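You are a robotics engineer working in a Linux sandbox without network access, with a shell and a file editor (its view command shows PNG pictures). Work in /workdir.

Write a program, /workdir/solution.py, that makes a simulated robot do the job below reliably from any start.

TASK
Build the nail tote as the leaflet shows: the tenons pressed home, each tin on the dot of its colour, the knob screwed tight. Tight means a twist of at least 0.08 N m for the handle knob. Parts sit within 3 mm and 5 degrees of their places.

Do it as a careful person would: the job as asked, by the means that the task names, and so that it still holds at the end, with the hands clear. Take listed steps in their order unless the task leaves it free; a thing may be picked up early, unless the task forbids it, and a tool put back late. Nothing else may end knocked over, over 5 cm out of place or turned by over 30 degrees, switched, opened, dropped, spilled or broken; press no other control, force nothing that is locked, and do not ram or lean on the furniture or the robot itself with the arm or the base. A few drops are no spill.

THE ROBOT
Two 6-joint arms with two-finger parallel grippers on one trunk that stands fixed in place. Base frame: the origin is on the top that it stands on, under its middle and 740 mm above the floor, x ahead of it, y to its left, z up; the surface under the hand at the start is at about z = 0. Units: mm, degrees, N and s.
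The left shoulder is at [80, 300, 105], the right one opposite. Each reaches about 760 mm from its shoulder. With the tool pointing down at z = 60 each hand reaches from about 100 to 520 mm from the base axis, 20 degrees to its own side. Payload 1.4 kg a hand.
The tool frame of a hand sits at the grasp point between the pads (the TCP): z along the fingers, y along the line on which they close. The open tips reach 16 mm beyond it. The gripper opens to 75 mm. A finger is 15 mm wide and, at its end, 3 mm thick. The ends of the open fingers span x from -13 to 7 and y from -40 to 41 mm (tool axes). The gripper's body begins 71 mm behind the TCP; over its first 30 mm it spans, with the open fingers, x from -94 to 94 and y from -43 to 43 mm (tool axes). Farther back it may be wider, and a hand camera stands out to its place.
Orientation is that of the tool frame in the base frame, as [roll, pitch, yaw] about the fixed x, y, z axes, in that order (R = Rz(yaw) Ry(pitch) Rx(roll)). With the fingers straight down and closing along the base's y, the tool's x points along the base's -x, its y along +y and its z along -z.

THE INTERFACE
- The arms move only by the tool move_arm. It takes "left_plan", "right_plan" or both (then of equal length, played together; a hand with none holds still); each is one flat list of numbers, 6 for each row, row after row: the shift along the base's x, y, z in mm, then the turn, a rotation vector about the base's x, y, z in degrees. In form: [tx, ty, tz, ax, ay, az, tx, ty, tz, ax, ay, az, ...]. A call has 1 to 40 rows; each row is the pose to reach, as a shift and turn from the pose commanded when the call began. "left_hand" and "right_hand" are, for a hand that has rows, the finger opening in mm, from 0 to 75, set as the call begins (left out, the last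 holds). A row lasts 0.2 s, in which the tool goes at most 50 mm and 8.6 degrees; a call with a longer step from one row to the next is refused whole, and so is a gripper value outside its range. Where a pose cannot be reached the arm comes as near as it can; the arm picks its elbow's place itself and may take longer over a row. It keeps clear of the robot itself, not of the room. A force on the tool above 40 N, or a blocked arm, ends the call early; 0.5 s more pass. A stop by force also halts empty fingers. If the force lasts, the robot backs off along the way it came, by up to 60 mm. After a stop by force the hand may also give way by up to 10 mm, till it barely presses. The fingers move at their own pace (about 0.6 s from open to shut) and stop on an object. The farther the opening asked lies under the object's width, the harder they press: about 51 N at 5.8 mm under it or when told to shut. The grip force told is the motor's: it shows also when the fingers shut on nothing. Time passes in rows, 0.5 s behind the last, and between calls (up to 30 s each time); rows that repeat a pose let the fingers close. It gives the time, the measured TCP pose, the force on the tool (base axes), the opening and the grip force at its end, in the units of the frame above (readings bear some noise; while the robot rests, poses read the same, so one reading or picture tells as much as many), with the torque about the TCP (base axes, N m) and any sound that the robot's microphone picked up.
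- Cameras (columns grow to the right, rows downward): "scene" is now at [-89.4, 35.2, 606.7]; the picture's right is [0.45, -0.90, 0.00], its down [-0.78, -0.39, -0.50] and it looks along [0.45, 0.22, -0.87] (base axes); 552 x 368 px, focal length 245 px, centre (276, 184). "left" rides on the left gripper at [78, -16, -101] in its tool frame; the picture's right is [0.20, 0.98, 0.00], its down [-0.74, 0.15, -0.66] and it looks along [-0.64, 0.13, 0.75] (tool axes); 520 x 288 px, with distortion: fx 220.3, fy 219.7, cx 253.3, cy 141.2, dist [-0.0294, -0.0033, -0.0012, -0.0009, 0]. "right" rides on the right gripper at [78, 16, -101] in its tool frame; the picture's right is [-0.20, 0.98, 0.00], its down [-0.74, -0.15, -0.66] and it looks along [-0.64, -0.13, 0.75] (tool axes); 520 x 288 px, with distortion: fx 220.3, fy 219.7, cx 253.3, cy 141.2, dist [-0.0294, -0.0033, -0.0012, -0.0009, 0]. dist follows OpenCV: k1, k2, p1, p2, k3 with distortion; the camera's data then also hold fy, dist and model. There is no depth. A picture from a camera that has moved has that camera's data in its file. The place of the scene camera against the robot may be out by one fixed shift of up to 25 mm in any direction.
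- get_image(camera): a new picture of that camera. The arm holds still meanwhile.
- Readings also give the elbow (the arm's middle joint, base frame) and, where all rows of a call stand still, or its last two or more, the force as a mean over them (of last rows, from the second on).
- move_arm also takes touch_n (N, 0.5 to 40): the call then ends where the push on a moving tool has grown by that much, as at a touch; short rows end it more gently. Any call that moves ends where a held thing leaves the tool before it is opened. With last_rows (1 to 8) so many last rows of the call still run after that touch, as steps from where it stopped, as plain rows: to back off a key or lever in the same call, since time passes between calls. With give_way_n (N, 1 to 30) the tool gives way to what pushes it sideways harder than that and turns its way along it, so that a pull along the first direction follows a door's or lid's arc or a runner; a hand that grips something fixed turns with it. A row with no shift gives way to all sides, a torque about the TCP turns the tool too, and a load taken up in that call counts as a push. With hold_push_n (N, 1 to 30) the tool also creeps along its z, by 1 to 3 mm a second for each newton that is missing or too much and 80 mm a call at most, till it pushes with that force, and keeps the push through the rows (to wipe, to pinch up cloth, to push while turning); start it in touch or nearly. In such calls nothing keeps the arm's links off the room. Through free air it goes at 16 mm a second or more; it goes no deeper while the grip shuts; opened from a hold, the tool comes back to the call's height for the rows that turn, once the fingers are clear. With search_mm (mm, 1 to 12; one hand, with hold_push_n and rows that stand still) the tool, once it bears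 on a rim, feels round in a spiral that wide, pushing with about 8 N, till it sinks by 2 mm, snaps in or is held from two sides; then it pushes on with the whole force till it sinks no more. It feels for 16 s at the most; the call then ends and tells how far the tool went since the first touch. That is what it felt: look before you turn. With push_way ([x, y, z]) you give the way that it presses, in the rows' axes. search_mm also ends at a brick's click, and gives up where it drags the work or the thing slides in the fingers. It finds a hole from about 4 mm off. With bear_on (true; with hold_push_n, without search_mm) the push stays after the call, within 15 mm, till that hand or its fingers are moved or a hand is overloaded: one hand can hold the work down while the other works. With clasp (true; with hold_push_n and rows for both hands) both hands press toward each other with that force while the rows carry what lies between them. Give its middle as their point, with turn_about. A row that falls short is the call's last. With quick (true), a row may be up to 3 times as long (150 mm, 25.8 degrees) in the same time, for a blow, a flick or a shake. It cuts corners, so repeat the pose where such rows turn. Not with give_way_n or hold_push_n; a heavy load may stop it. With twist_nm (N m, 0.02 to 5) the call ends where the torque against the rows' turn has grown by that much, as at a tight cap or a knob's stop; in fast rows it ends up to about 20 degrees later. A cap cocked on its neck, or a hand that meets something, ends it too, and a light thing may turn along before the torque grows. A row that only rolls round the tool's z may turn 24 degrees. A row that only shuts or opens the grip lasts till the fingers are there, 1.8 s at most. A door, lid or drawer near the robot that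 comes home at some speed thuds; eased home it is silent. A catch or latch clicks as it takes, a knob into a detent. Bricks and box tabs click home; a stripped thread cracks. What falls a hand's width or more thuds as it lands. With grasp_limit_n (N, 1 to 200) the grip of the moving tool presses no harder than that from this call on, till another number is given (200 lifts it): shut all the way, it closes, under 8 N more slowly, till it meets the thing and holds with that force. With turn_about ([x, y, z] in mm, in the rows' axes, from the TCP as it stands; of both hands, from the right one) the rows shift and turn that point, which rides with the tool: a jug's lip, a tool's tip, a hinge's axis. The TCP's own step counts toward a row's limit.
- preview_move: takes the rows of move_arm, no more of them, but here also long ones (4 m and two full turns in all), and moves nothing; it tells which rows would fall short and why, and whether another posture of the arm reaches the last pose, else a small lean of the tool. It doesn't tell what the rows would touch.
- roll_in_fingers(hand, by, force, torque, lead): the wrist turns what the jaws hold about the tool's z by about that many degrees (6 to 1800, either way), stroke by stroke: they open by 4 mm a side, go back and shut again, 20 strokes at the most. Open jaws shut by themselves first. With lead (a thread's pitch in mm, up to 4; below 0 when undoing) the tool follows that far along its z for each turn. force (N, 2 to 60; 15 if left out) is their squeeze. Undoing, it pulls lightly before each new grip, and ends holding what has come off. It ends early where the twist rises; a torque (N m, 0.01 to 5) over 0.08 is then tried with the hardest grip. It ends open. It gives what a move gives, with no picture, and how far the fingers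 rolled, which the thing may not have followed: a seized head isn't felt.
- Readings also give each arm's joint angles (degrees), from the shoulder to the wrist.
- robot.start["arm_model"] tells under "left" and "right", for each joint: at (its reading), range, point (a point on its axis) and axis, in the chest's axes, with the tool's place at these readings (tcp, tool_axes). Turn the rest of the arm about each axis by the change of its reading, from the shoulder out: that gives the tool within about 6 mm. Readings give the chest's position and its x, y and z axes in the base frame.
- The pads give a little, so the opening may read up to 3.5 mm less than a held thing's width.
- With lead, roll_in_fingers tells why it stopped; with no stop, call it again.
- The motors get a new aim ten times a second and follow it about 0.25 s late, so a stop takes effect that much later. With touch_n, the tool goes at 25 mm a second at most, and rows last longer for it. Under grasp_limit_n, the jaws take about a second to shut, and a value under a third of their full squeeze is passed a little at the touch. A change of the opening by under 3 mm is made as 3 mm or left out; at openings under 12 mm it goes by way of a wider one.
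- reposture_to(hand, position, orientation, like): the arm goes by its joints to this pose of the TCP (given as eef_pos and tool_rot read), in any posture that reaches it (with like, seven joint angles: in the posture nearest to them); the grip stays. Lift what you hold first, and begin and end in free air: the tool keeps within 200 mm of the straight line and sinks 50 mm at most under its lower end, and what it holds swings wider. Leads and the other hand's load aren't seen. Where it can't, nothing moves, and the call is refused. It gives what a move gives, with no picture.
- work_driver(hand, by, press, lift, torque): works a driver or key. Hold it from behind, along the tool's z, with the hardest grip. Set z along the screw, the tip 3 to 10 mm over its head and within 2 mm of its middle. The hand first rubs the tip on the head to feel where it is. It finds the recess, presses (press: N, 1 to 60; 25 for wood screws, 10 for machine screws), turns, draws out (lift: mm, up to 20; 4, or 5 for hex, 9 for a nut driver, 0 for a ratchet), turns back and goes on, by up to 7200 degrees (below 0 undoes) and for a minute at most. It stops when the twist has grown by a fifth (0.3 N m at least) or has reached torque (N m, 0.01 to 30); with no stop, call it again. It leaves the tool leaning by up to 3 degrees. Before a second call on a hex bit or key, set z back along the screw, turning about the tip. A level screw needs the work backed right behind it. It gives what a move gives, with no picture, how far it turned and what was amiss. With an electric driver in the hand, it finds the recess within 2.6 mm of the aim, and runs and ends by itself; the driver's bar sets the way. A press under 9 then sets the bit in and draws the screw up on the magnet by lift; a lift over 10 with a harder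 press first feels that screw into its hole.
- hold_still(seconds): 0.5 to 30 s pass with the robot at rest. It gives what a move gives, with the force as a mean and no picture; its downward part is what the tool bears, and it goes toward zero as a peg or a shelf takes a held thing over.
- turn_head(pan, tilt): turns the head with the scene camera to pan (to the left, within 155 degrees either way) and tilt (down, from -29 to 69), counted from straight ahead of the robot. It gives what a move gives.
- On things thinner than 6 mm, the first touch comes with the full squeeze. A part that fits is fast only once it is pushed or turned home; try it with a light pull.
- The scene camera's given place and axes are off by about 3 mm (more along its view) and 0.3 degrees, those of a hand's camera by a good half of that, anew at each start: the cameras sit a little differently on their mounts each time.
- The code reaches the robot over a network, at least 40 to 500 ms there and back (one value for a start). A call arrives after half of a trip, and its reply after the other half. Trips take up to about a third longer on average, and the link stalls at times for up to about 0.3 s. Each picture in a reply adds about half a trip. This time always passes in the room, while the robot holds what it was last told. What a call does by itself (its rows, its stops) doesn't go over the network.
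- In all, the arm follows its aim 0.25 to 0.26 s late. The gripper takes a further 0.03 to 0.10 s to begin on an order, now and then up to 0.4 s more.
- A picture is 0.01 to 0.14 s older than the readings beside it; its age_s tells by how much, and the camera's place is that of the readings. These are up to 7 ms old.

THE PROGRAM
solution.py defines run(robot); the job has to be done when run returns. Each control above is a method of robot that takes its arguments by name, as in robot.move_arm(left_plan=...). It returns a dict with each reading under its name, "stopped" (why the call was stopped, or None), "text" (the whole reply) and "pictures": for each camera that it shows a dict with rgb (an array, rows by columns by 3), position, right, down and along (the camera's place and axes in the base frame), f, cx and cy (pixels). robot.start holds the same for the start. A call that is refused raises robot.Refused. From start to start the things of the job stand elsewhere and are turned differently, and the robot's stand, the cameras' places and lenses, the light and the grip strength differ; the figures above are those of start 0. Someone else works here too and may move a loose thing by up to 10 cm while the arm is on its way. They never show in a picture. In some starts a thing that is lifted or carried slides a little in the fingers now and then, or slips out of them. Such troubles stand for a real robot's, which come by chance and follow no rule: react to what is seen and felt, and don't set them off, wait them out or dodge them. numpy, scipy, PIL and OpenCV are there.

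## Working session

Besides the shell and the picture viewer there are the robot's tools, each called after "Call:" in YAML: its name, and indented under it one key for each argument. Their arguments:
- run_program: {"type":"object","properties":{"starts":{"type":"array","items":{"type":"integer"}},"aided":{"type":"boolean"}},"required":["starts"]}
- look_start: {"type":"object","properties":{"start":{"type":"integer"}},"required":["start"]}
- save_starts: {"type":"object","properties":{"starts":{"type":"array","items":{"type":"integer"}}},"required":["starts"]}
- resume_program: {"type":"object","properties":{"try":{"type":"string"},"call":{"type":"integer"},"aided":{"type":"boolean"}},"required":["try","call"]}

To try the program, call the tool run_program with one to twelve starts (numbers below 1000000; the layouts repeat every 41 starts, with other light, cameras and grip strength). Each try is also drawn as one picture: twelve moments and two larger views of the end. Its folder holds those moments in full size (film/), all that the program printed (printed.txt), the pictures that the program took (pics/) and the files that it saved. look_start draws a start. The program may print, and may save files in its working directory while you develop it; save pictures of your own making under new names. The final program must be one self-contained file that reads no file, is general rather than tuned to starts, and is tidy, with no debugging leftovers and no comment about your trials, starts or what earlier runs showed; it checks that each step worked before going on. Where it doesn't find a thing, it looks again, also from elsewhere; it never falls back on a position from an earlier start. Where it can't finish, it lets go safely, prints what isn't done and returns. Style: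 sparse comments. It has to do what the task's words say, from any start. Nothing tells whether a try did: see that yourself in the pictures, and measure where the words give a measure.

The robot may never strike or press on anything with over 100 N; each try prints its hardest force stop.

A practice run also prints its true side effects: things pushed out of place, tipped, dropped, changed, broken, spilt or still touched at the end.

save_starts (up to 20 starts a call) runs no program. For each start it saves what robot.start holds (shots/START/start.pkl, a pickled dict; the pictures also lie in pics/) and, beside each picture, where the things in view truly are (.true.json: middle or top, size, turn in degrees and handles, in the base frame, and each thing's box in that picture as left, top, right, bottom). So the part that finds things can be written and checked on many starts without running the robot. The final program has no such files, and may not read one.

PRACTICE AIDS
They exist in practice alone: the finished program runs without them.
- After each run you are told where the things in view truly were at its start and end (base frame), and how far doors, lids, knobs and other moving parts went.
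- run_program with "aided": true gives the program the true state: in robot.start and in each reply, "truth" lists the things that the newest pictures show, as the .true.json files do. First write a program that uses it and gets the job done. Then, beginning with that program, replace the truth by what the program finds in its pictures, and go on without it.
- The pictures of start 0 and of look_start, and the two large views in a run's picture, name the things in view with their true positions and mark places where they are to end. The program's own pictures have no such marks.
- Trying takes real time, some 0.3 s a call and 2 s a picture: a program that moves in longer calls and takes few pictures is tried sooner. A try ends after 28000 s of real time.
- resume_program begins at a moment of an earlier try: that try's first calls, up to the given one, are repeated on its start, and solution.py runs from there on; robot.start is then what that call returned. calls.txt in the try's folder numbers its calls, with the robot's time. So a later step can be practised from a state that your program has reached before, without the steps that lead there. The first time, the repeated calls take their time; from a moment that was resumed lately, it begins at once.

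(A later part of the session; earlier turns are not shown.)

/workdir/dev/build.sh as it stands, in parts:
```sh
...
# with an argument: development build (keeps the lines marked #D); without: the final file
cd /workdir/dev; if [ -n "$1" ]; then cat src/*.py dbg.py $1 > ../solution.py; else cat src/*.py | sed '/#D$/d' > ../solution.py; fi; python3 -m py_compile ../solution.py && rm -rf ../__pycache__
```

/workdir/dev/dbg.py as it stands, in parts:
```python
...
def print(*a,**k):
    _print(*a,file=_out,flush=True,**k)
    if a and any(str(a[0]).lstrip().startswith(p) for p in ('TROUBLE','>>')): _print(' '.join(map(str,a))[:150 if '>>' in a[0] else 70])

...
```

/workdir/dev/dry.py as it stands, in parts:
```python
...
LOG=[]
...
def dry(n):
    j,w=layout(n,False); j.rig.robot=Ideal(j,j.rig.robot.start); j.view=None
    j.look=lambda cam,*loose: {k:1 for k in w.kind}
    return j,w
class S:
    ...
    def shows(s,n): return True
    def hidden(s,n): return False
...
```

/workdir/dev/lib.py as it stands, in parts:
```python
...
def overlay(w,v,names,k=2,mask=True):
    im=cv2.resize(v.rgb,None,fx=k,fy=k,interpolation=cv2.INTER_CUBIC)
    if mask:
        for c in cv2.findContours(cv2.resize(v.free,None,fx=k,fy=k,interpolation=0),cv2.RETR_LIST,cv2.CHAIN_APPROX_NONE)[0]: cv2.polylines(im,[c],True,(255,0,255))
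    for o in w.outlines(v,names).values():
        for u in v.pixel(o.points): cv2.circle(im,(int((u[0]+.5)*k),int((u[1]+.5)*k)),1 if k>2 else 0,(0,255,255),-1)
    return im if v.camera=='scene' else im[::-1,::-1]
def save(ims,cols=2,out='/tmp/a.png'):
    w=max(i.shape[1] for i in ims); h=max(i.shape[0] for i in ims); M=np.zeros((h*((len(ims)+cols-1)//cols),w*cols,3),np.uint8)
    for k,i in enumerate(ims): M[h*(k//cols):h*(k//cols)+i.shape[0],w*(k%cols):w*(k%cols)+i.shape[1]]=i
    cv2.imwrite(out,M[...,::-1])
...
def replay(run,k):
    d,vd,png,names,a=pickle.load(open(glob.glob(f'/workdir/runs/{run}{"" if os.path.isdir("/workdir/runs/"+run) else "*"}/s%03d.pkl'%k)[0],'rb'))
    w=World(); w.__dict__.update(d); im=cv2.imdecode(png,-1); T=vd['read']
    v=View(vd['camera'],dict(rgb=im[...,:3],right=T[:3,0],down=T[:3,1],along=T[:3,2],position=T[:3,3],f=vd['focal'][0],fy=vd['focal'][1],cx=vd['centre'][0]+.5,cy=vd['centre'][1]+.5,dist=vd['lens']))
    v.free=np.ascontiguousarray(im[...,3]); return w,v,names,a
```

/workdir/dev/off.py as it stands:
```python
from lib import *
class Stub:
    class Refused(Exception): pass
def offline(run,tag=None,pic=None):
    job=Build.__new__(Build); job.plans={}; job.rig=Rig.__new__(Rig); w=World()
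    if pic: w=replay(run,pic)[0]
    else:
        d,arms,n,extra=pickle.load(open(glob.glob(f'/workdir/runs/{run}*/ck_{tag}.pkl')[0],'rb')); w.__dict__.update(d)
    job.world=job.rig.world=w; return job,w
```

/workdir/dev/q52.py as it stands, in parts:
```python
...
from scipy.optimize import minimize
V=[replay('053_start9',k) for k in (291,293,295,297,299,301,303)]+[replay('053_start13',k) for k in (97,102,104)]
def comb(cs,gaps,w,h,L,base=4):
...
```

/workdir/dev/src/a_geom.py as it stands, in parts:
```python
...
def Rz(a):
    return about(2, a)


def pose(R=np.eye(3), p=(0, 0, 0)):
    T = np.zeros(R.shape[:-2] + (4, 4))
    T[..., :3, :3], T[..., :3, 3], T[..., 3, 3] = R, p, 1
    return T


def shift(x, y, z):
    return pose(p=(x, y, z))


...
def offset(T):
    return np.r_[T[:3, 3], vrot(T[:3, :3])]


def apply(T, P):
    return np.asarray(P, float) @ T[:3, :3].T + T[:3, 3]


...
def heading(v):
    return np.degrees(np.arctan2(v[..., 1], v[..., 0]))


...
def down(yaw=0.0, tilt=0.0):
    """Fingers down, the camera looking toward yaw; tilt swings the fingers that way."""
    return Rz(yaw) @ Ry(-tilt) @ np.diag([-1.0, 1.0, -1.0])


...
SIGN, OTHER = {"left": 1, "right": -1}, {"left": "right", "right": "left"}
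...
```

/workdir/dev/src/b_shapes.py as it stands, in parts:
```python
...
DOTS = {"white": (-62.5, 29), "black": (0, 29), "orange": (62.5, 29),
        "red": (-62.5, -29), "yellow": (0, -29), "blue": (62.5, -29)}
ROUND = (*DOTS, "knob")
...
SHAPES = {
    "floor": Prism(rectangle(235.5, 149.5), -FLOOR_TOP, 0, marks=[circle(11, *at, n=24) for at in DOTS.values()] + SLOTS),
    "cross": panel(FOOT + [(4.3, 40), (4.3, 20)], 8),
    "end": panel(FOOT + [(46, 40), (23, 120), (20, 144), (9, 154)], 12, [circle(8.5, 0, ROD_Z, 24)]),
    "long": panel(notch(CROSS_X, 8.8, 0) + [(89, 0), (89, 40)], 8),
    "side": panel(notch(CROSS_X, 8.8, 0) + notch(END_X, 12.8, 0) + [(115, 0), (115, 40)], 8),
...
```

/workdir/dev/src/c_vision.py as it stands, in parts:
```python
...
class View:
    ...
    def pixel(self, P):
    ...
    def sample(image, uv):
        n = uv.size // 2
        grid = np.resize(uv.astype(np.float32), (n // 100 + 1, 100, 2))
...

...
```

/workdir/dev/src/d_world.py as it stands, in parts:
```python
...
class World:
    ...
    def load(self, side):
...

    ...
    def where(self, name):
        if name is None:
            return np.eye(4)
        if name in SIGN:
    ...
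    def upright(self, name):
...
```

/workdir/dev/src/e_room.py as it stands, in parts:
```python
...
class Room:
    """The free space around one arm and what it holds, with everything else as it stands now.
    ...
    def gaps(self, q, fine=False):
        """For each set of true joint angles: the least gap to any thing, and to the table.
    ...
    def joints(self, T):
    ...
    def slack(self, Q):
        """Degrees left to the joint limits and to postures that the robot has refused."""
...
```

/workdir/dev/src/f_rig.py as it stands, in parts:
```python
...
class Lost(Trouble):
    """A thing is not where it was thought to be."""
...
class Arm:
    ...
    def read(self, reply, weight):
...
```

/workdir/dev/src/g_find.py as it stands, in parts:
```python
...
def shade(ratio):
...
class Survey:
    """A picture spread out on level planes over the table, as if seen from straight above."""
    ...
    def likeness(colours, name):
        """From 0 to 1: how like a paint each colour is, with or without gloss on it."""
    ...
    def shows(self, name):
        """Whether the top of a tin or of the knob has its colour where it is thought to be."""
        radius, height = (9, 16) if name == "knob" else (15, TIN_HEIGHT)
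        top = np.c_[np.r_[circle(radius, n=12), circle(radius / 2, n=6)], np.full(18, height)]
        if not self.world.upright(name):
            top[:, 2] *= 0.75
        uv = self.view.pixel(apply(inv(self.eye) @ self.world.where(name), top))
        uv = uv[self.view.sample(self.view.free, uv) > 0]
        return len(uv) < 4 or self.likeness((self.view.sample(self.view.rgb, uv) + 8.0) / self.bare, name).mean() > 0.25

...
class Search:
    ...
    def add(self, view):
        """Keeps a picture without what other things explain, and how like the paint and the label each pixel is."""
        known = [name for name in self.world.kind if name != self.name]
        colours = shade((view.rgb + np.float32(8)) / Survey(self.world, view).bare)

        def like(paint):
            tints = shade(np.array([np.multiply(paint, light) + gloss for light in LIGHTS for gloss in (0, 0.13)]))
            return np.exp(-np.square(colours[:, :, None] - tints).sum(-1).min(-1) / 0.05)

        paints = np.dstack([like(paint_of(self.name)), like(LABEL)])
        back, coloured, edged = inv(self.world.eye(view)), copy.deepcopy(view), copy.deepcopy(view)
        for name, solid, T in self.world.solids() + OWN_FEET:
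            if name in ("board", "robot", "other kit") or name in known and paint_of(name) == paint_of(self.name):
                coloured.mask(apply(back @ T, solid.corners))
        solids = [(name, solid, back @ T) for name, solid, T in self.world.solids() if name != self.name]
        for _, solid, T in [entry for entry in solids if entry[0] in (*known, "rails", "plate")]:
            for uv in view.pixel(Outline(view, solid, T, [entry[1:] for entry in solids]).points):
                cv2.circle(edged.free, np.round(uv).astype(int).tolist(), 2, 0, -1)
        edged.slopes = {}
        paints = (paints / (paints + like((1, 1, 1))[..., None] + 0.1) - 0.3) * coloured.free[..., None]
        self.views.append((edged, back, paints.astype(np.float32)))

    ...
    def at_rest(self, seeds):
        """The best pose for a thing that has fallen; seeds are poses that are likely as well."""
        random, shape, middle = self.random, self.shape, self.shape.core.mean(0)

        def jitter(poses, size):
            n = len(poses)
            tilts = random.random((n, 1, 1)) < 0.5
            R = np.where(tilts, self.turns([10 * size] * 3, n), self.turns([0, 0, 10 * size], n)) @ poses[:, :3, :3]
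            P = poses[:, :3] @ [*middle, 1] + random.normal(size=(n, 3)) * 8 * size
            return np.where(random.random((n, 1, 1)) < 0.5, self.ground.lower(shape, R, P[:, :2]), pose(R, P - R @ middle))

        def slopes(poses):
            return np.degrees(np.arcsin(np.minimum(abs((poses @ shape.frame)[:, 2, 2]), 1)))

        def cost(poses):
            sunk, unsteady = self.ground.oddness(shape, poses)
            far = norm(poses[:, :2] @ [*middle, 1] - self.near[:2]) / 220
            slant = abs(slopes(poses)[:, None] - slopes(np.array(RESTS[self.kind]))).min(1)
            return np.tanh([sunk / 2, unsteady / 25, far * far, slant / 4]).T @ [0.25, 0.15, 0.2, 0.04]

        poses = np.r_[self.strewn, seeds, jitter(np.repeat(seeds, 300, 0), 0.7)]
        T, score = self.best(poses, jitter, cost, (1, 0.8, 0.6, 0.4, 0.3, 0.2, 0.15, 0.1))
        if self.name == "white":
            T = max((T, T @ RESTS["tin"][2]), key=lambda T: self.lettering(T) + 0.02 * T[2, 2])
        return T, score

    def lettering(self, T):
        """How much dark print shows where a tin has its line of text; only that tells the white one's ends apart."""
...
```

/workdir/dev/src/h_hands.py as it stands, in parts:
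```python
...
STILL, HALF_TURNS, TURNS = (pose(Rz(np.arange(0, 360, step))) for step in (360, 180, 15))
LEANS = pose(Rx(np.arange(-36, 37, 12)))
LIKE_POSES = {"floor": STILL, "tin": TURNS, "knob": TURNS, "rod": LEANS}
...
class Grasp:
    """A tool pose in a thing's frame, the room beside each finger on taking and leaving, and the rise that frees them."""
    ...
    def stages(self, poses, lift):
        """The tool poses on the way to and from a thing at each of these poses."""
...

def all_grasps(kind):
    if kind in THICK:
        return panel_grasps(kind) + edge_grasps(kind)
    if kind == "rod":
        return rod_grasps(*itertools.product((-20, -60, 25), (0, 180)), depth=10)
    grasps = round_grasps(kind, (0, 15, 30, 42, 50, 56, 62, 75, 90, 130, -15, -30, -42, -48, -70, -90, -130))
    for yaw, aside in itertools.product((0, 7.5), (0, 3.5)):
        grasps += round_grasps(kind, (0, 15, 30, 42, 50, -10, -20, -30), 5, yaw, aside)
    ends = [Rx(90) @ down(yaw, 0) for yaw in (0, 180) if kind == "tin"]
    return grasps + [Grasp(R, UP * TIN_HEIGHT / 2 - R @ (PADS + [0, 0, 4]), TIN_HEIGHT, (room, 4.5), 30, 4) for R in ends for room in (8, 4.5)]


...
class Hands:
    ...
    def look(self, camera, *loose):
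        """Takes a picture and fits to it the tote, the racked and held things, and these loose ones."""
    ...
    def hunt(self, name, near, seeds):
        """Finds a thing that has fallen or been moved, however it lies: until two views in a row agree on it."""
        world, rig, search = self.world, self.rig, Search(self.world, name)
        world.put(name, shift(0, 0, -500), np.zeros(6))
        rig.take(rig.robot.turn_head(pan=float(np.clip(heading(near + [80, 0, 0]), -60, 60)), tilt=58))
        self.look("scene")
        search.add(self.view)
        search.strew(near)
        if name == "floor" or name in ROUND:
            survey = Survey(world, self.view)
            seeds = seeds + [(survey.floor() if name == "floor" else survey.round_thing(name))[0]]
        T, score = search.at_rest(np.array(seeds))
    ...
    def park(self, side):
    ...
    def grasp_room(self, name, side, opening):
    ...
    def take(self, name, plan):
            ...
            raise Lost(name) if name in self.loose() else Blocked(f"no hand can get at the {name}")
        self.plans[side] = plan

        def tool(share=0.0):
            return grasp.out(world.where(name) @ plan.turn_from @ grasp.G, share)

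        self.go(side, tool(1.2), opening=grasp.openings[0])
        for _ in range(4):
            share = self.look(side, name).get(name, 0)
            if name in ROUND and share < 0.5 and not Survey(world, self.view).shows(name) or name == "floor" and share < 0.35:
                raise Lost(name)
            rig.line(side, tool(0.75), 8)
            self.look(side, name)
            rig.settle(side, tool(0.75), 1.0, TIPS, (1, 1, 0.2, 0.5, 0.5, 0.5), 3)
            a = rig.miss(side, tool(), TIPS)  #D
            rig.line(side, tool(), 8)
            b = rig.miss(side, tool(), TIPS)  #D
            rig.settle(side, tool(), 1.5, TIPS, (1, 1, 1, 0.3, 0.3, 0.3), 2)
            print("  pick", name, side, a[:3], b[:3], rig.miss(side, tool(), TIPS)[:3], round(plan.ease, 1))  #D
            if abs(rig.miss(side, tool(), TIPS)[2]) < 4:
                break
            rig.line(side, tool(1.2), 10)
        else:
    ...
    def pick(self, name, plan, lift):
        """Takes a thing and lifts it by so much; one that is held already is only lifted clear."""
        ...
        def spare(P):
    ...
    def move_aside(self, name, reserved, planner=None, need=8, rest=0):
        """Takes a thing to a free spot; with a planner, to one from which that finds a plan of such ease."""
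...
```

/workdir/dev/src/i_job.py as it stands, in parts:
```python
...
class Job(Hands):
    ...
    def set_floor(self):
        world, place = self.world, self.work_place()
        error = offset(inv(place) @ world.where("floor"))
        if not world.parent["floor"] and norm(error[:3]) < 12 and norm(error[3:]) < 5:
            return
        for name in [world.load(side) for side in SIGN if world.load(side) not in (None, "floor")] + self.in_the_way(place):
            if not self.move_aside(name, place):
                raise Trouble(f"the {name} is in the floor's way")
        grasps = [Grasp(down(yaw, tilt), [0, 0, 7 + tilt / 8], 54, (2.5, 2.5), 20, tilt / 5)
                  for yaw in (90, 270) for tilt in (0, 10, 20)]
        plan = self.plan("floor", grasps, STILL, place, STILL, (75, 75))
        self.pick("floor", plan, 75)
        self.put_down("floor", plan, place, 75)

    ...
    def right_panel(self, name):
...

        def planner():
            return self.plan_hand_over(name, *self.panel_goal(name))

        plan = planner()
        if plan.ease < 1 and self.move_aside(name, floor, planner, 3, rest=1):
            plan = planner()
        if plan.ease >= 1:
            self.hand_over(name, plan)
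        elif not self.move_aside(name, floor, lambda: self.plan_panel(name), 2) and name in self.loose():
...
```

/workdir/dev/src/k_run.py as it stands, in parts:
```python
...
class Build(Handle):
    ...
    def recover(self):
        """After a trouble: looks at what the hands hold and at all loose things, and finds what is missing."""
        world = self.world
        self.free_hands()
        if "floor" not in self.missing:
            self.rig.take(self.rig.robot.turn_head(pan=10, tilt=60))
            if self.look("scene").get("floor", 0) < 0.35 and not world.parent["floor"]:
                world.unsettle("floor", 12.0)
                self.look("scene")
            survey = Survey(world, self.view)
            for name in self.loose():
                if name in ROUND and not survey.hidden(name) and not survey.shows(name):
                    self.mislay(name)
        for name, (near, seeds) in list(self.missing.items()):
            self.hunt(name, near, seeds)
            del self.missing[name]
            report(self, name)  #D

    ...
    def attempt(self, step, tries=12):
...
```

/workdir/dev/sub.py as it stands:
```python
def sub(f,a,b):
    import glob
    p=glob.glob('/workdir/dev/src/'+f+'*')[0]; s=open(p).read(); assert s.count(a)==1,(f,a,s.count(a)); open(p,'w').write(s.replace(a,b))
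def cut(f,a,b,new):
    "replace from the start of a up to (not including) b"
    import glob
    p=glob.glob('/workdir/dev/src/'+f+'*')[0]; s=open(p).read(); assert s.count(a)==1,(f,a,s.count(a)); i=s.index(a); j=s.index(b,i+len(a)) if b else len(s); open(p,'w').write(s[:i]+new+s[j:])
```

```bash
cd /workdir/runs; grep -B2 "LOST orange None" 053_start5/log.txt | cut -c1-170 | head -12; grep -B3 "LOST blue" 053_start15/log.txt | cut -c1-200 | head -30;  grep -v "  see" 053_start7/log.txt | head -24 | cut -c1-200
```

```text
  see 108 r floor 0.70 side1 0.64 cross2 0.42 end1 0.55 end2 0.55 orange 0.48
  TROUBLE the orange is not where it was 108 [('set_tin', 2016), ('place_tin', 2022), ('make_handy', 1968), ('move_aside', 1952)]
>> LOST orange None t 702.6 [ 175.5 -150.9   19.3   26.8   85.   -27.3]
--
  see 115 r floor 0.68 side1 0.64 cross2 0.30 end1 0.55 orange 0.48
  TROUBLE the orange is not where it was 115 [('set_tin', 2016), ('place_tin', 2022), ('make_handy', 1968), ('move_aside', 1952)]
>> LOST orange None t 787.9 [ 176.1 -150.4   20.2   27.3   85.7  -27.2]
--
  see 122 r floor 0.68 side1 0.61 cross2 0.40 end1 0.56 orange 0.45
  TROUBLE the orange is not where it was 122 [('set_tin', 2016), ('place_tin', 2022), ('make_handy', 1968), ('move_aside', 1952)]
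>> LOST orange None t 871.8 [ 176.1 -150.4   20.    27.3   85.6  -27.1]
--
  grip left 0 39.3 54.3
  !! t=1120  ['heard: thud']
  TROUBLE the blue is not where it was 166 [('set_tin', 2016), ('place_tin', 2030), ('go', 1705), ('go', 1136)]
>> LOST blue left t 1122.7 [418.8 137.4 200.9  -3.8 -15.5 -38.1]
--
  see 180 r blue 0.54
  pick blue right [ 11.3   1.4 -25.6] [ 1.5 -4.7 -8.6] [ 3.7 -6.4 -8.1] 5.2
  TROUBLE the blue is not where it was 180 [('set_tin', 2016), ('place_tin', 2022), ('make_handy', 1968), ('move_aside', 1952)]
>> LOST blue None t 1238.0 [495.7  57.1  19.6  27.4  85.4 -23.6]
--
  see 194 r blue 0.59
  pick blue right [ 11.1  -0.2 -22.7] [ 5.3 -3.4 -6.9] [ 6.7 -4.8 -6.3] 1.7
  TROUBLE the blue is not where it was 194 [('set_tin', 2016), ('place_tin', 2022), ('make_handy', 1968), ('move_aside', 1952)]
>> LOST blue None t 1358.9 [496.6  52.6  18.8  26.5  86.  -25.4]
--
  aside blue right 13.0 [ -7.9   0.   57.2   0.  130.    0. ] [ 240. -160.    0.    0.    0.   75.]
  see 209 r floor 0.46 side1 0.54 cross1 0.18 cross2 0.62 end1 0.36 yellow 0.37 blue 0.45
  TROUBLE the blue is not where it was 209 [('set_tin', 2016), ('place_tin', 2022), ('make_handy', 1969), ('move_aside', 1952)]
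>> LOST blue None t 1498.8 [ 262.8 -176.2   20.8  -23.9  -87.2  -24.1]
--
  aside blue right 15.1 [   4.9    0.    43.7    0.  -138.     0. ] [ 240. -160.    0.    0.    0.  150.]
  see 216 r floor 0.16 side1 0.48 side2 0.02 end1 0.60 blue 0.48
  TROUBLE the blue is not where it was 216 [('set_tin', 2016), ('place_tin', 2022), ('make_handy', 1967), ('move_aside', 1952)]
>> LOST blue None t 1570.8 [ 263.6 -175.3   20.  -108.1   30.9  111. ]
--
  aside blue right 14.8 [   4.9    0.    43.7    0.  -138.     0. ] [ 240. -160.    0.    0.    0.  150.]
  see 223 r floor 0.22 side1 0.44 side2 0.10 end1 0.62 blue 0.46
  TROUBLE the blue is not where it was 223 [('set_tin', 2016), ('place_tin', 2022), ('make_handy', 1967), ('move_aside', 1952)]
>> LOST blue None t 1637.8 [ 263.8 -175.5   19.8 -107.7   30.4  111.2]
--
>> mode True
== CK finding the parts call 0 pic 0 t 0.0
== CK floor call 16 pic 22 t 52.0
  aside knob right 16.4 [ -1.5   0.   19.    0.  180.    0. ] [ 160. -140.    0.    0.    0.   45.]
  pick knob right [ -0.5   0.6 -21.1] [1.  1.4 0.9] [-0.2 -0.6 -0.1] 16.4
  grip right 0 26.5 53.9
  put knob [-1.2 -0.3 -1.5  0.   0.1 -0.2]
  grip right 37.0 36.5 0.1
  TROUBLE the floor is not where it was 27 [('set_floor', 2005), ('pick', 1881), ('take', 1852)]
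>> LOST floor None t 92.2 [ 243.   181.7   14.    -0.    -0.1 -112.6]
  hunt floor left 30 0.96 0.88 1.0 [283.2 118.4  14.    0.    0.   68.6]
  hunt floor right 32 0.86 0.92 0.3 [282.9 118.3  14.    0.    0.   68.9]
>> found floor [283.1 118.1   7. ] tilt 0 t 185 [ 10.9 -15.1   0. ] 0
  TROUBLE no hand can get at the floor 32 [('set_floor', 2005), ('pick', 1881), ('take', 1842)]
  TROUBLE no hand can get at the floor 33 [('set_floor', 2005), ('pick', 1881), ('take', 1842)]
  TROUBLE no hand can get at the floor 34 [('set_floor', 2005), ('pick', 1881), ('take', 1842)]
  TROUBLE no hand can get at the floor 35 [('set_floor', 2005), ('pick', 1881), ('take', 1842)]
  TROUBLE no hand can get at the floor 36 [('set_floor', 2005), ('pick', 1881), ('take', 1842)]
  TROUBLE no hand can get at the floor 37 [('set_floor', 2005), ('pick', 1881), ('take', 1842)]
Traceback (most recent call last):
  File "solution.py", line 2669, in run
    try: f(robot)
         ~^^^^^^^
  File "solution.py", line 2775, in run
```

```bash
cd /workdir/dev; cat > _e.py <<'E'
from sub import *
sub('g_find','''        if not self.world.upright(name):
            top[:, 2] *= 0.75
''','')
sub('g_find','0.02 * T[2, 2])','0.04 * T[2, 2])')
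sub('h_hands','''            share = self.look(side, name).get(name, 0)
            if name in ROUND and share < 0.5 and not Survey(world, self.view).shows(name) or name == "floor" and share < 0.35:
                raise Lost(name)
''','''            share = self.look(side, name).get(name, 0)
            if name in ROUND and world.upright(name):
                if share < 0.5 and not Survey(world, self.view).shows(name):
                    raise Lost(name)
            elif not world.parent[name] and share < (0.35 if name == "floor" else 0.15):
                raise Lost(name)
''')
sub('k_run','if name in ROUND and not survey.hidden(name)','if name in ROUND and world.upright(name) and not survey.hidden(name)')
E
python3 _e.py; cat src/e_room.py; cat dry.py
```

```text
# ---------------------------------------------------------------- keeping clear

PARKED = {side: pose(down(55 * s, 25), [218, 530 * s, 235]) for side, s in SIGN.items()}
# Balls (x, z, radius) that fill the upper arm, the forearm and the wrist, from the far joint of each.
LIMBS = ([(0, 0, 48), (0, -60, 40)],
         [(0, 0, 46), (-8, -40, 46), (-20, -85, 40), (-30, -130, 40), (-40, -175, 42), (-45, -215, 46)],
         [(-4, -45, 44), (0, -5, 34), (-40, -2, 34), (-70, -3, 36)])


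def hand_balls(side, opening):
    """Balls (x, y, z, radius) that fill a hand, in its tool frame."""
    balls = []
    for z in (14.5, 9, 2, -6, -15, -26, -39, -53):
        r = np.interp(-z, [-16, 4, 16, 38, 60], [3, 6, 9, 18, 26]) / 2
        back = np.interp(-z, [-14, 20, 62], [-9, -37, -90])
        for x in np.linspace(back + r, 6.5 - r, 4):
            balls += [[x, s * (opening / 2 + r), z, r] for s in (-1, 1)]
    wide = max(43, opening / 2 + 14) - 8
    balls += [[x, y * wide, z, 8] for x in np.linspace(-86, 0, 5) for y in (-1, -0.5, 0, 0.5, 1) for z in (-71, -93)]
    balls += [[-44, 0, z, 31] for z in (-115, -145)]
    lens = np.array([80, -16 * SIGN[side], -104])
    balls += [[*((1 - t) * np.array([-15, 0, -116]) + t * lens - [0, 0, 6 * t]), 7] for t in np.linspace(0, 0.85, 7)]
    return np.array(balls + [[*lens, 20]], float)


class Room:
    """The free space around one arm and what it holds, with everything else as it stands now.

    Things named in without are left out; the other arm, if named there, counts as parked. It also stands at
    the tool poses in later. With sight, the line from the camera to the fingertips has to stay free as well.
    """

    FAR, CRUISE, BERTH = 40.0, 72.0, 22.0

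    def __init__(self, world, side, opening=None, without=(), loaded=True, later=(), sight=False, berth=BERTH):
        self.side, self.base, self.shunned = side, world.base(side), world.shunned[side]
        self.hand = hand_balls(side, world.opening[side] if opening is None else opening)
        if sight:
            lens = world.mount[side][:3, 3]
            self.hand = np.r_[self.hand, [[*(lens + t * ([0, 0, 14] - lens)), 3] for t in np.linspace(0.2, 0.8, 9)]]
        load = world.load(side)
        if load and loaded:
            bulk = SHAPES[world.kind[load]].bulk
            self.hand = np.r_[self.hand, np.c_[apply(world.value[load], bulk), np.zeros(len(bulk))]]
        self.solids = []
        for name, solid, T in world.solids():
            if name != load and name not in without:
                corners = apply(T, solid.corners)
                self.solids.append((solid, inv(T), corners.min(0) - self.FAR, corners.max(0) + self.FAR))
        other = OTHER[side]
        stands = [PARKED[other] if other in without else world.where(other), *later]
        self.robot = np.vstack([world.body[side], *(self.arm_balls(world, other, T) + [0, 0, 0, berth] for T in stands)])
        self.own, self.zero = np.arange(len(self.robot)) < len(world.body[side]), world.value[side + " zero"]

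    @classmethod
    def arm_balls(cls, world, side, T=None):
        hand = hand_balls(side, world.opening[side])
        q = ik(side, inv(world.base(side)) @ (world.where(side) if T is None else T))
        return np.column_stack(cls.balls(side, world.base(side), np.r_[hand[hand[:, 3] > 10], hand[::3]], q))

    @staticmethod
    def balls(side, base, hand, q):
        T, (shoulder, elbow, wrist, knuckle) = links(side, q)
        across = unit(np.cross(elbow - shoulder, wrist - elbow))
        limbs = []
        for (a, b), balls in zip(((shoulder, elbow), (elbow, wrist), (wrist, knuckle)), LIMBS):
            along = unit(b - a)
            limbs += [b + x * np.cross(across, along) + z * along for x, z, _ in balls]
        points = np.concatenate([hand[:, :3] @ back_turn(T[..., :3, :3]) + T[..., None, :3, 3],
                                 np.stack(limbs, -2)], -2)
        return apply(base, points), np.r_[hand[:, 3], [r for balls in LIMBS for _, _, r in balls]]

    def gaps(self, q, fine=False):
        """For each set of true joint angles: the least gap to any thing, and to the table.

        With fine, gaps at the fingertips count for more, as these can be placed exactly.
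        """
        points, radii = self.balls(self.side, self.base, self.hand, q)
        P, r = points.reshape(-1, 3), np.broadcast_to(radii, points.shape[:-1]).ravel()
        gap = np.full(len(P), self.FAR)
        x, y, z = np.ascontiguousarray(P.T)
        for solid, back, low, high in self.solids:
            i = np.flatnonzero(z - r < high[2])
            i = i[(x[i] + r[i] > low[0]) & (x[i] - r[i] < high[0])]
            i = i[(y[i] + r[i] > low[1]) & (y[i] - r[i] < high[1])]
            if len(i):
                gap[i] = np.minimum(gap[i], solid.distance(apply(back, P[i])) - r[i])
        gain = np.ones(len(radii))
        if fine:
            gain[:len(self.hand)] = np.interp(self.hand[:, 2], [-55, -10, 10], [1, 3, 4])
        gap, height = gap.reshape(points.shape[:-1]) * gain, (points[..., 2] - radii) * gain
        return np.minimum(gap.min(-1), self.apart(q - self.zero, 0.45 if fine else 1)), height.min(-1)

    def apart(self, q, care=1):
        """The least gap to the rest of the robot at these joint readings; less care draws that to its body toward 5."""
        points, radii = self.balls(self.side, np.eye(4), self.hand, q)
        few = np.flatnonzero((np.arange(len(radii)) % 3 == 0) | (radii > 10))
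        A, B = points[..., few, :], self.robot[:, :3]
        apart = np.sqrt(np.maximum((A * A).sum(-1)[..., None] + (B * B).sum(1) - 2 * A @ B.T, 0))
        apart = (apart - radii[few, None]).min(-2) - self.robot[:, 3]
        body = np.minimum(apart[..., self.own].min(-1), (mount_gaps(points) - radii).min(-1))
        return np.minimum(apart[..., ~self.own].min(-1), 5 + (body - 5) * care)

    def spare(self, P):
        """How far these points are from all things."""
        gaps = [solid.distance(apply(back, P)) for solid, back, _, _ in self.solids] + [mount_gaps(P)]
        return np.min(gaps + [norm(P - ball[:3]) - ball[3] for ball in self.robot], 0)

    def joints(self, T):
        return ik(self.side, inv(self.base) @ T)

    def slack(self, Q):
        """Degrees left to the joint limits and to postures that the robot has refused."""
        return np.min([slack(Q)] + [abs(Q - q).max(-1) - 5 for q in self.shunned], 0)

    def ease(self, *stages):
        """How well the arm takes each run of tool poses: the least of its gaps in mm and its slack in like measure."""
        Q = self.joints(np.array(stages))
        ease = np.array(np.minimum(3 * self.slack(Q).min(0) - 3, self.FAR))
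        for q in Q:
            if (ease > 0).any():
                gap, height = self.gaps(q[ease > 0], True)
                ease[ease > 0] = np.minimum(ease[ease > 0], np.minimum(gap, 2 * height))
        return ease

    def route(self, start, goal, margin=22.0):
        """A smooth path between two postures, bent away from whatever is near, and the gap it has to spare."""
        t = np.linspace(0, 1, 26)[:, None]
        t = t * t * (3 - 2 * t) * 0.4 + t * 0.6
        bends = np.c_[3 * t * (1 - t) ** 2, 3 * t * t * (1 - t)]
        straight, (end_gaps, end_heights) = start + (goal - start) * t, self.gaps(np.array([start, goal]))
        room = min(3.0, self.slack(start), self.slack(goal))

        def judge(pulls):
            Q = straight + bends @ pulls
            tools = fk(self.side, Q)[..., :3, 3]
            away = np.stack([norm(tools - tools[:, :1]), norm(tools - tools[:, -1:])], -1)
            gap, height = self.gaps(Q)
            short = np.maximum(np.minimum((end_gaps + 0.2 * away).min(-1), margin) - gap,
                               (np.minimum((end_heights + 0.4 * away).min(-1), self.CRUISE) - height) / 2)
            short = np.maximum(short, 0) + 5 * np.maximum(room - self.slack(Q), 0)
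            length = norm(np.diff(tools, axis=1)).sum(1) + 2 * norm(np.diff(Q, axis=1)).sum(1)
            return length + 12 * short.sum(1) + 60 * short.max(1), short.max(1), np.minimum(gap, height).min(1)

        random = np.random.default_rng(len(self.shunned))
        best = np.zeros((2, 6))
        cost, short, gap = (v[0] for v in judge(best[None]))
        for k in range(50):
            if short < 1 + k / 6:
                break
            size = np.array([22, 25, 22, 28, 18, 25]) * random.choice([0.15, 0.4, 1.0], (20, 1, 1))
            pulls = best * (k > 2) + size * (random.normal(size=(20, 2, 6)) + random.normal(size=(20, 1, 6)))
            results = judge(pulls)
            i = results[0].argmin()
            if results[0][i] < cost:
                best, (cost, short, gap) = pulls[i], (v[i] for v in results)
        return straight + bends @ best, gap - min(*end_gaps, *end_heights, 10)


"""ideal robot, no vision: checks the flow and the planning"""
import q8,lib,sys,traceback
from q8 import *
from scipy.spatial.transform import Rotation as Rot
LOG=[]
lib.print=lambda *a,**k: LOG.append(' '.join(map(str,a))); lib.NPIC=[0]; lib.traceback=traceback; lib.gather=lib.report=lambda *a: None
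class Ideal:
    class Refused(Exception): pass
    def __init__(s,job,start):
        s.job=job; s.start=start; s.d=dict(start,stopped=None,text=''); s.cmd={k:job.rig.arms[k].pose for k in SIGN}; s.q={k:job.rig.arms[k].q for k in SIGN}; s.rows=0
    def move_arm(s,**kw):
        d=dict(s.d,text='snap' if sys._getframe(2).f_code.co_name=='press' else '',stopped='the torque grew' if 'twist_nm' in kw else None)
        for n in SIGN:
            if n+'_plan' in kw:
                rows=np.array(kw[n+'_plan']).reshape(-1,6); assert len(rows)<=40; arm=s.job.rig.arms[n]
                st=np.diff(np.r_[np.zeros((1,6)),rows][:,:3],axis=0); assert norm(st).max()<=50
                for r in rows:
                    T=pose(rotv(r[3:])@s.cmd[n][:3,:3],s.cmd[n][:3,3]+r[:3]); a=ik(n,T)-arm.bias; b=arm.band(s.q[n])/arm.friction; s.q[n]=np.clip(s.q[n],a-b,a+b)
                s.cmd[n]=T; T=fk(n,s.q[n]); d['clock']+=.2*len(rows)+.7
                d[n+'_eef_pos']=list(T[:3,3]); d[n+'_tool_rot']=list(Rot.from_matrix(T[:3,:3]).as_euler('xyz',degrees=True))
                if n+'_hand' in kw: d[n+'_gripper_width']=kw[n+'_hand'] or s.job.plans[n].grasp.width-1; d[n+'_grip_force']=0 if kw[n+'_hand'] else 50
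        s.d=d; return d
    def reposture_to(s,hand,**k): s.cmd[hand]=fk(hand,s.q[hand]); return dict(s.d,stopped=None,text='')
    def preview_move(s,**k): LOG.append('preview'); return dict(text='')
    def turn_head(s,**k): return s.d
def dry(n):
    j,w=layout(n,False); j.rig.robot=Ideal(j,j.rig.robot.start); j.view=None
    j.look=lambda cam,*loose: {k:1 for k in w.kind}
    return j,w
class S:
    def __init__(s,*a): pass
    def shows(s,n): return True
    def hidden(s,n): return False
lib.Survey=S
Build.knob_gap=lambda s: 8
if __name__=='__main__':
  for n in map(int,sys.argv[1:]):
    j,w=dry(n); LOG.clear(); t0=time.time()
    try:
        j.park('left'); j.park('right')
        for tag,step in list(j.steps())[1:]:
            LOG.append('== '+tag); j.attempt(step)
        j.park('left'); j.park('right')
    except Exception as e: print('   FAIL',tag,repr(e),[(t.name,t.lineno) for t in traceback.extract_tb(e.__traceback__)][-5:])
    print(n,'t=%.0f cpu %.0f'%(j.rig.reply['clock'],time.time()-t0),'picks',sum('pick' in l for l in LOG),'previews',LOG.count('preview'),*[l[:200] for l in LOG if 'TROUBLE' in l],flush=True)
```

```bash
cd /workdir/dev; cat q8.py | head -30; cat > q56.py <<'E'
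from lib import *
import dry
j,w0=dry.dry(7)
w,v,names,_=replay('053_start7',33)
j.world=j.rig.world=w
print('floor',offset(w.where('floor')),'racks',offset(w.where('racks')), {n:w.where(n)[:2,3].round() for n in ROUND})
for side in SIGN:
  for yaw in (90,270):
    for tilt in (0,10,20,30,40,-10,-20):
        g=Grasp(down(yaw, tilt), [0, 0, 7 + abs(tilt) / 8], 54, (2.5, 2.5), 20, tilt / 5)
        room=j.grasp_room('floor',side,g.openings[0]); st=g.stages(w.where('floor')[None],75)
        print(side,yaw,tilt,[ (round(float(room.slack(room.joints(T))[0])),round(float(room.gaps(room.joints(T),True)[0][0]))) for T in st])
save([overlay(w,v,list(w.kind),2)],1)
E
python3 q56.py
```

```text
from off import *
import sys
class R: pass
def layout(n,built=True):
    r=R(); r.start=pickle.load(open(f'../shots/{n}/start.pkl','rb')); j=Build(r); w=j.world
    for s in SIGN: j.rig.view(s,r.start['pictures'][s],False)
    tr={t['name']:t for f in glob.glob(f'../shots/{n}/pics/*.true.json') for t in json.load(open(f))['things']}
    s=[1]*6
    for k,t in tr.items():
        c=np.array(t['centre'])
        if k=='tote floor': w.put('floor',pose(Rz(t['yaw']),c+[0,0,7]),s,kind='floor')
        elif k=='long divider':
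            w.put('racks',shift(c[0],c[1],0),s)
            for m,T in RACKED.items(): w.put(m,T,s,'racks',m.split()[0])
        elif k.endswith('nail tin'): w.put(k.split()[0],pose(p=c-[0,0,29]),s,kind='tin')
        elif k=='handle knob': w.put('knob',pose(p=c-[0,0,11]),s,kind='knob')
    for k in DOTS:
        if k not in w.kind: w.put(k,shift(250,-200,0),s,kind='tin')
    if built:
        place=j.work_place()
        for k in j.in_the_way(place): w.value[k]=next(j.free_spots(k,place,0))[0]
        w.value['floor']=place
    return j,w
def show(p): return '%s%4.1f/%2.0f'%(p.side and p.side[0],p.ease,np.degrees(np.arccos(-p.grasp.G[2,2])) if p.grasp else 0)
if __name__=='__main__':
  for n in map(int,sys.argv[1:]):
    j,w=layout(n); out='%2d K%s F%s'%(n,w.value['racks'][:2,3],w.value['floor'][:2,3]); t0=time.time()
    for k in SEATS:
        p=j.plan_panel(k); out+=' '+show(p) if p.ease<7 else ''; w.put(k,SEATS[k],[1]*6,'floor')
    out+=' |'
floor [283.11 118.05  14.     0.03   0.    68.7 ] racks [424.35 154.91  -0.02  -0.05  -0.03  -0.26] {'white': array([366.,  -1.]), 'black': array([ 267., -168.]), 'orange': array([ 56., 116.]), 'red': array([391., -72.]), 'yellow': array([277., -85.]), 'blue': array([ 521., -110.]), 'knob': array([ 161., -142.])}
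left 90 0 [(-40, 40), (-40, 40), (-40, 40), (-40, 40)]
left 90 10 [(-43, 40), (-43, 40), (-43, 40), (-43, 40)]
left 90 20 [(-45, 32), (-45, 38), (-45, 40), (-45, 40)]
left 90 30 [(-48, 13), (-48, 19), (-48, 26), (-48, 40)]
left 90 40 [(-50, -5), (-51, 1), (-51, 8), (-50, 40)]
left 90 -10 [(-38, 40), (-38, 40), (-38, 40), (-38, 40)]
left 90 -20 [(-37, 40), (-36, 40), (-36, 40), (-37, 40)]
left 270 0 [(32, 37), (31, 40), (29, 40), (17, 40)]
left 270 10 [(36, 40), (35, 40), (35, 40), (27, 40)]
left 270 20 [(40, 40), (39, 40), (39, 40), (35, 40)]
left 270 30 [(35, 39), (35, 39), (34, 39), (35, 40)]
left 270 40 [(30, 36), (30, 34), (29, 33), (30, 40)]
left 270 -10 [(21, 28), (19, 31), (17, 35), (6, 40)]
left 270 -20 [(10, 19), (8, 21), (5, 25), (-5, 40)]
right 90 0 [(14, 40), (14, 40), (12, 40), (-3, 40)]
right 90 10 [(12, 40), (10, 40), (7, 40), (-10, 40)]
right 90 20 [(6, 32), (4, 37), (1, 40), (-20, 40)]
right 90 30 [(-2, 22), (-5, 26), (-10, 32), (-23, 40)]
right 90 40 [(-16, 7), (-22, 11), (-23, 18), (-28, 40)]
right 90 -10 [(16, 40), (15, 40), (14, 40), (2, 40)]
right 90 -20 [(16, 40), (16, 40), (15, 40), (4, 40)]
right 270 0 [(11, 37), (10, 40), (7, 40), (-14, 40)]
right 270 10 [(13, 40), (12, 40), (11, 40), (-6, 40)]
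right 270 20 [(14, 40), (13, 40), (12, 40), (-2, 40)]
right 270 30 [(15, 40), (14, 40), (13, 40), (1, 40)]
right 270 40 [(16, 39), (15, 37), (14, 36), (3, 40)]
right 270 -10 [(6, 28), (4, 31), (1, 35), (-16, 40)]
right 270 -20 [(-2, 19), (-6, 21), (-13, 24), (-19, 40)]
```

```bash
cd /workdir/dev; cat > _e.py <<'E'
from sub import *
sub('g_find','''        colours = shade((view.rgb + np.float32(8)) / Survey(self.world, view).bare)
''','''        view.colours = (view.rgb + np.float32(8)) / Survey(self.world, view).bare
        colours = shade(view.colours)
''')
sub('g_find','''        return T, score

    def lettering''','''        if self.name == "floor":
            T = max(T @ HALF_TURNS, key=self.dots)
        return T, score

    def dots(self, T):
        """How many of the floor's dots show their own colours."""
        return sum(Survey.likeness(view.sample(view.colours, view.pixel(apply(back @ T, [[*at, 0]]))).clip(0.01), name)[0]
                   for view, back, _ in self.views for name, at in DOTS.items())

    def lettering''')
sub('h_hands','''def all_grasps(kind):
''','''def all_grasps(kind):
    if kind == "floor":
        return [Grasp(down(yaw, tilt), [0, 0, 7 + abs(tilt) / 8], 54, (2.5, 2.5), 20, abs(tilt) / 5)
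                for yaw in (90, 270) for tilt in (0, 10, 20, -10)]
''')
cut('i_job','        grasps = [Grasp(down(yaw, tilt), [0, 0, 7 + tilt / 8]','        self.pick("floor", plan, 75)','''
        def planner():
            return self.plan("floor", all_grasps("floor"), STILL, place, STILL, (75, 75))

        if planner().ease < 1:
            self.move_aside("floor", NOWHERE, planner, 3)
        plan = planner()
''')
import re,glob
for f in glob.glob('src/*.py'):
    s=open(f).read(); t=s.replace('shift(0, 0, -500)','NOWHERE')
    if t!=s: open(f,'w').write(t)
sub('h_hands','LEANS = pose','NOWHERE = shift(0, 0, -500)\nLEANS = pose')
E
python3 _e.py; grep -n "def set_floor" -A22 src/i_job.py; cat > dry4.py <<'E'
"""floor at random yaws and shifts"""
from dry import *
import dry as D
def go(a):
    n,seed=a; j,w=D.dry(n); LOG.clear(); r=np.random.default_rng(seed); t0=time.time(); T0=w.value['floor']
    room=Room(w,'left',without=('right','floor'))
    for _ in range(500):
        T=pose(Rz(r.uniform(0,360) if seed%2 else r.uniform(50,130)),T0[:3,3]+[*r.uniform(-70,70,2),0])
        if room.spare(apply(T,SHAPES['floor'].bulk)).min()>5: break
    else: return '%d no room'%n
    w.value['floor']=T
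    try: j.park('left'); j.park('right'); j.attempt(j.set_floor,2); res='ok'
    except Exception as e: res='FAIL '+repr(e)
    return '%d %s yaw %.0f %s cpu %.0f %s'%(n,T[:2,3].round(),heading(T[:,0]),res,time.time()-t0,[l[2:60] for l in LOG if 'aside floor' in l or 'TROUBLE' in l])
if __name__=='__main__':
    from multiprocessing import Pool
    print([int(heading(D.dry(n)[1].value['floor'][:,0])) for n in range(30)])
    with Pool(2) as p:
        for s in p.imap(go,[(n%30,n) for n in range(int(sys.argv[1]),int(sys.argv[2]))]):
            if 'aside' in s or 'FAIL' in s or 'TROUBLE' in s: print(s,flush=True)
E
time OMP_NUM_THREADS=1 python3 dry4.py 0 60
```

```text
23:    def set_floor(self):
24-        world, place = self.world, self.work_place()
25-        error = offset(inv(place) @ world.where("floor"))
26-        if not world.parent["floor"] and norm(error[:3]) < 12 and norm(error[3:]) < 5:
27-            return
28-        for name in [world.load(side) for side in SIGN if world.load(side) not in (None, "floor")] + self.in_the_way(place):
29-            if not self.move_aside(name, place):
30-                raise Trouble(f"the {name} is in the floor's way")
31-
32-        def planner():
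33-            return self.plan("floor", all_grasps("floor"), STILL, place, STILL, (75, 75))
34-
35-        if planner().ease < 1:
36-            self.move_aside("floor", NOWHERE, planner, 3)
37-        plan = planner()
38-        self.pick("floor", plan, 75)
39-        self.put_down("floor", plan, place, 75)
40-
41-    def plan_tin(self, name):
42-        goal = self.world.where("floor") @ shift(*DOTS[name], 0)
43-        if self.world.parent[name] == "floor":
44-            return self.plan(name, round_grasps("tin", room=5.5), TURNS, goal, TURNS, (0, 0))
45-        return self.plan(name, round_grasps("tin"), TURNS, goal, TURNS, (65, 68))
[-90, -94, -88, -90, -17, -88, -91, -112, -33, 176, -85, 162, -95, 147, 6, 0, -98, 168, -13, -96, -94, -83, 13, -80, 3, -90, -90, -94, -163, -99]
6 [302. 141.] yaw 93 ok cpu 3 ['aside floor left 39.1 [  0.     0.     7.   127.28 127.28 ']
12 [254. 165.] yaw 98 ok cpu 5 ['aside floor left 39.1 [  0.     0.     7.   127.28 127.28 ']
14 [294. 150.] yaw 96 ok cpu 3 ['aside floor left 39.1 [  0.     0.     7.   127.28 127.28 ']
16 [316. 173.] yaw 74 ok cpu 4 ['aside floor left 31.0 [  0.     0.     7.   127.28 127.28 ']
26 [266. 153.] yaw 101 ok cpu 4 ['aside floor left 39.1 [  0.     0.     7.   127.28 127.28 ']
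6 [282. 157.] yaw 72 ok cpu 3 ['aside floor left 39.1 [  0.     0.     7.   127.28 127.28 ']
14 [226. 198.] yaw 60 ok cpu 2 ['aside floor left 19.4 [  0.     0.     7.   127.28 127.28 ']
15 [205. 272.] yaw 84 ok cpu 5 ['aside floor left 9.6 [   0.      0.      8.25 -122.05 -122']
18 [229. 180.] yaw 62 ok cpu 4 ['aside floor left 26.6 [  0.     0.     7.   127.28 127.28 ']
20 [226. 127.] yaw 69 ok cpu 4 ['aside floor left 37.3 [  0.     0.     7.   127.28 127.28 ']
26 [292. 157.] yaw 99 ok cpu 4 ['aside floor left 39.1 [  0.     0.     7.   127.28 127.28 ']
real	1m11.268s
user	2m9.972s
sys	0m5.153s
```

```bash
cd /workdir/dev; cat > q57.py <<'E'
from lib import *
P=[]
for n in range(30):
    tr={t['name']:t for f in glob.glob(f'../shots/{n}/pics/*.true.json') for t in json.load(open(f))['things']}
    P+=[t['centre'][:2] for k,t in tr.items() if k.endswith('nail tin') or k=='handle knob']
P=np.array(P); print(P.min(0),P.max(0))
ims=[]
for k in (3,4,5,6,7,8,9,10,11,12,13):
    w,v,names,_=replay('053_start13',k); print(k,v.camera,names[:2],w.where(names[0])[:2,3])
    if names==['white']: ims.append(overlay(w,v,['white','red','blue','black','yellow','orange'][:1],2,True))
save(ims[:1],1)
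E
python3 q57.py; head -24 ../runs/053_start13/log.txt | cut -c1-150
```

```text
[   4. -329.] [591. 348.]
3 scene ['black'] [ 360.  -227.5]
4 scene ['orange'] [ 262.5 -187.5]
5 scene ['red'] [ 450. -165.]
6 scene ['yellow'] [ 185. -275.]
7 scene ['blue'] [ 250.  -262.5]
8 scene ['knob'] [ 125. -115.]
9 scene ['floor'] [210.  85.]
10 scene ['long', 'side 1'] [432.5  37.5]
11 scene ['black'] [ 362.5 -230. ]
12 scene ['orange'] [ 262.5 -187.5]
13 scene ['red'] [ 452.5 -165. ]
>> mode False
== CK finding the parts call 0 pic 0 t 0.0
  see 1 s floor 0.79
  see 2 s long 0.72 side1 0.50 side2 0.69 cross1 0.56 cross2 0.62 end1 0.63 end2 0.64 rod 0.34
  see 3 s black 0.72
  see 4 s orange 0.72
  see 5 s red 0.74
  see 6 s yellow 0.76
  see 7 s blue 0.80
  see 8 s knob 0.87
  see 9 s floor 0.77
  see 10 s long 0.78 side1 0.47 side2 0.70 cross1 0.66 cross2 0.67 end1 0.65 end2 0.68 rod 0.35
  see 11 s black 0.75
  see 12 s orange 0.72
  see 13 s red 0.76
  see 14 s yellow 0.82
  see 15 s blue 0.77
  see 16 s knob 0.86
  see 17 l white 0.63
  see 18 l floor 0.84 long 0.60 side1 0.14 cross1 0.63 cross2 0.63 rod 0.33 red 0.29 yellow 0.64 blue 0.67 knob 0.92
  see 19 l floor 0.78 long 0.83 side1 0.80 side2 0.47 cross1 0.68 cross2 0.65 end1 0.57 end2 0.34 rod 0.86 black 0.70 orange 0.36 red 0.66
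  see 20 r floor 0.65 long 0.70 side1 0.81 side2 0.31 cross1 0.58 cross2 0.64 end1 0.44 end2 0.30 rod 0.11 white 0.19
  see 21 r floor 0.77 long 0.76 side1 0.77 side2 0.41 cross1 0.53 cross2 0.52 end1 0.43 rod 0.41
== CK floor call 35 pic 21 t 94.5Traceback (most recent call last):
  File "/workdir/dev/q57.py", line 11, in <module>
    save(ims[:1],1)
    ~~~~^^^^^^^^^^^
  File "/workdir/dev/lib.py", line 15, in save
    w=max(i.shape[1] for i in ims); h=max(i.shape[0] for i in ims); M=np.zeros((h*((len(ims)+cols-1)//cols),w*cols,3),np.uint8)
ValueError: max() iterable argument is empty
```

```bash
cd /workdir/dev; cat > q57.py <<'E'
from lib import *
w,v,names,_=replay('053_start13',17); print(w.where('white')[:2,3]); a=overlay(w,v,['white'],1,True)
w,v,names,_=replay('053_start13',16); b=overlay(w,v,list(w.kind),2,True)
print([t['centre'] for f in glob.glob(f'../shots/13/pics/*.true.json') for t in json.load(open(f))['things'] if t['name'].startswith('white')])
M=np.zeros((736,1104+520,3),np.uint8); M[:,:1104]=b; M[:288,1104:]=a
save([M[:,:1600]],1)
E
python3 q57.py; ls ../runs/053_start13/pics | head -12
```

```text
[485.  502.5]
[[488.0, -273.0, 29.0], [488.0, -273.0, 29.0], [488.0, -273.0, 29.0]]
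000_left.json
000_left.png
000_right.json
000_right.png
000_scene.json
000_scene.png
007_scene.json
007_scene.png
010_scene.json
010_scene.png
012_scene.json
012_scene.png
```

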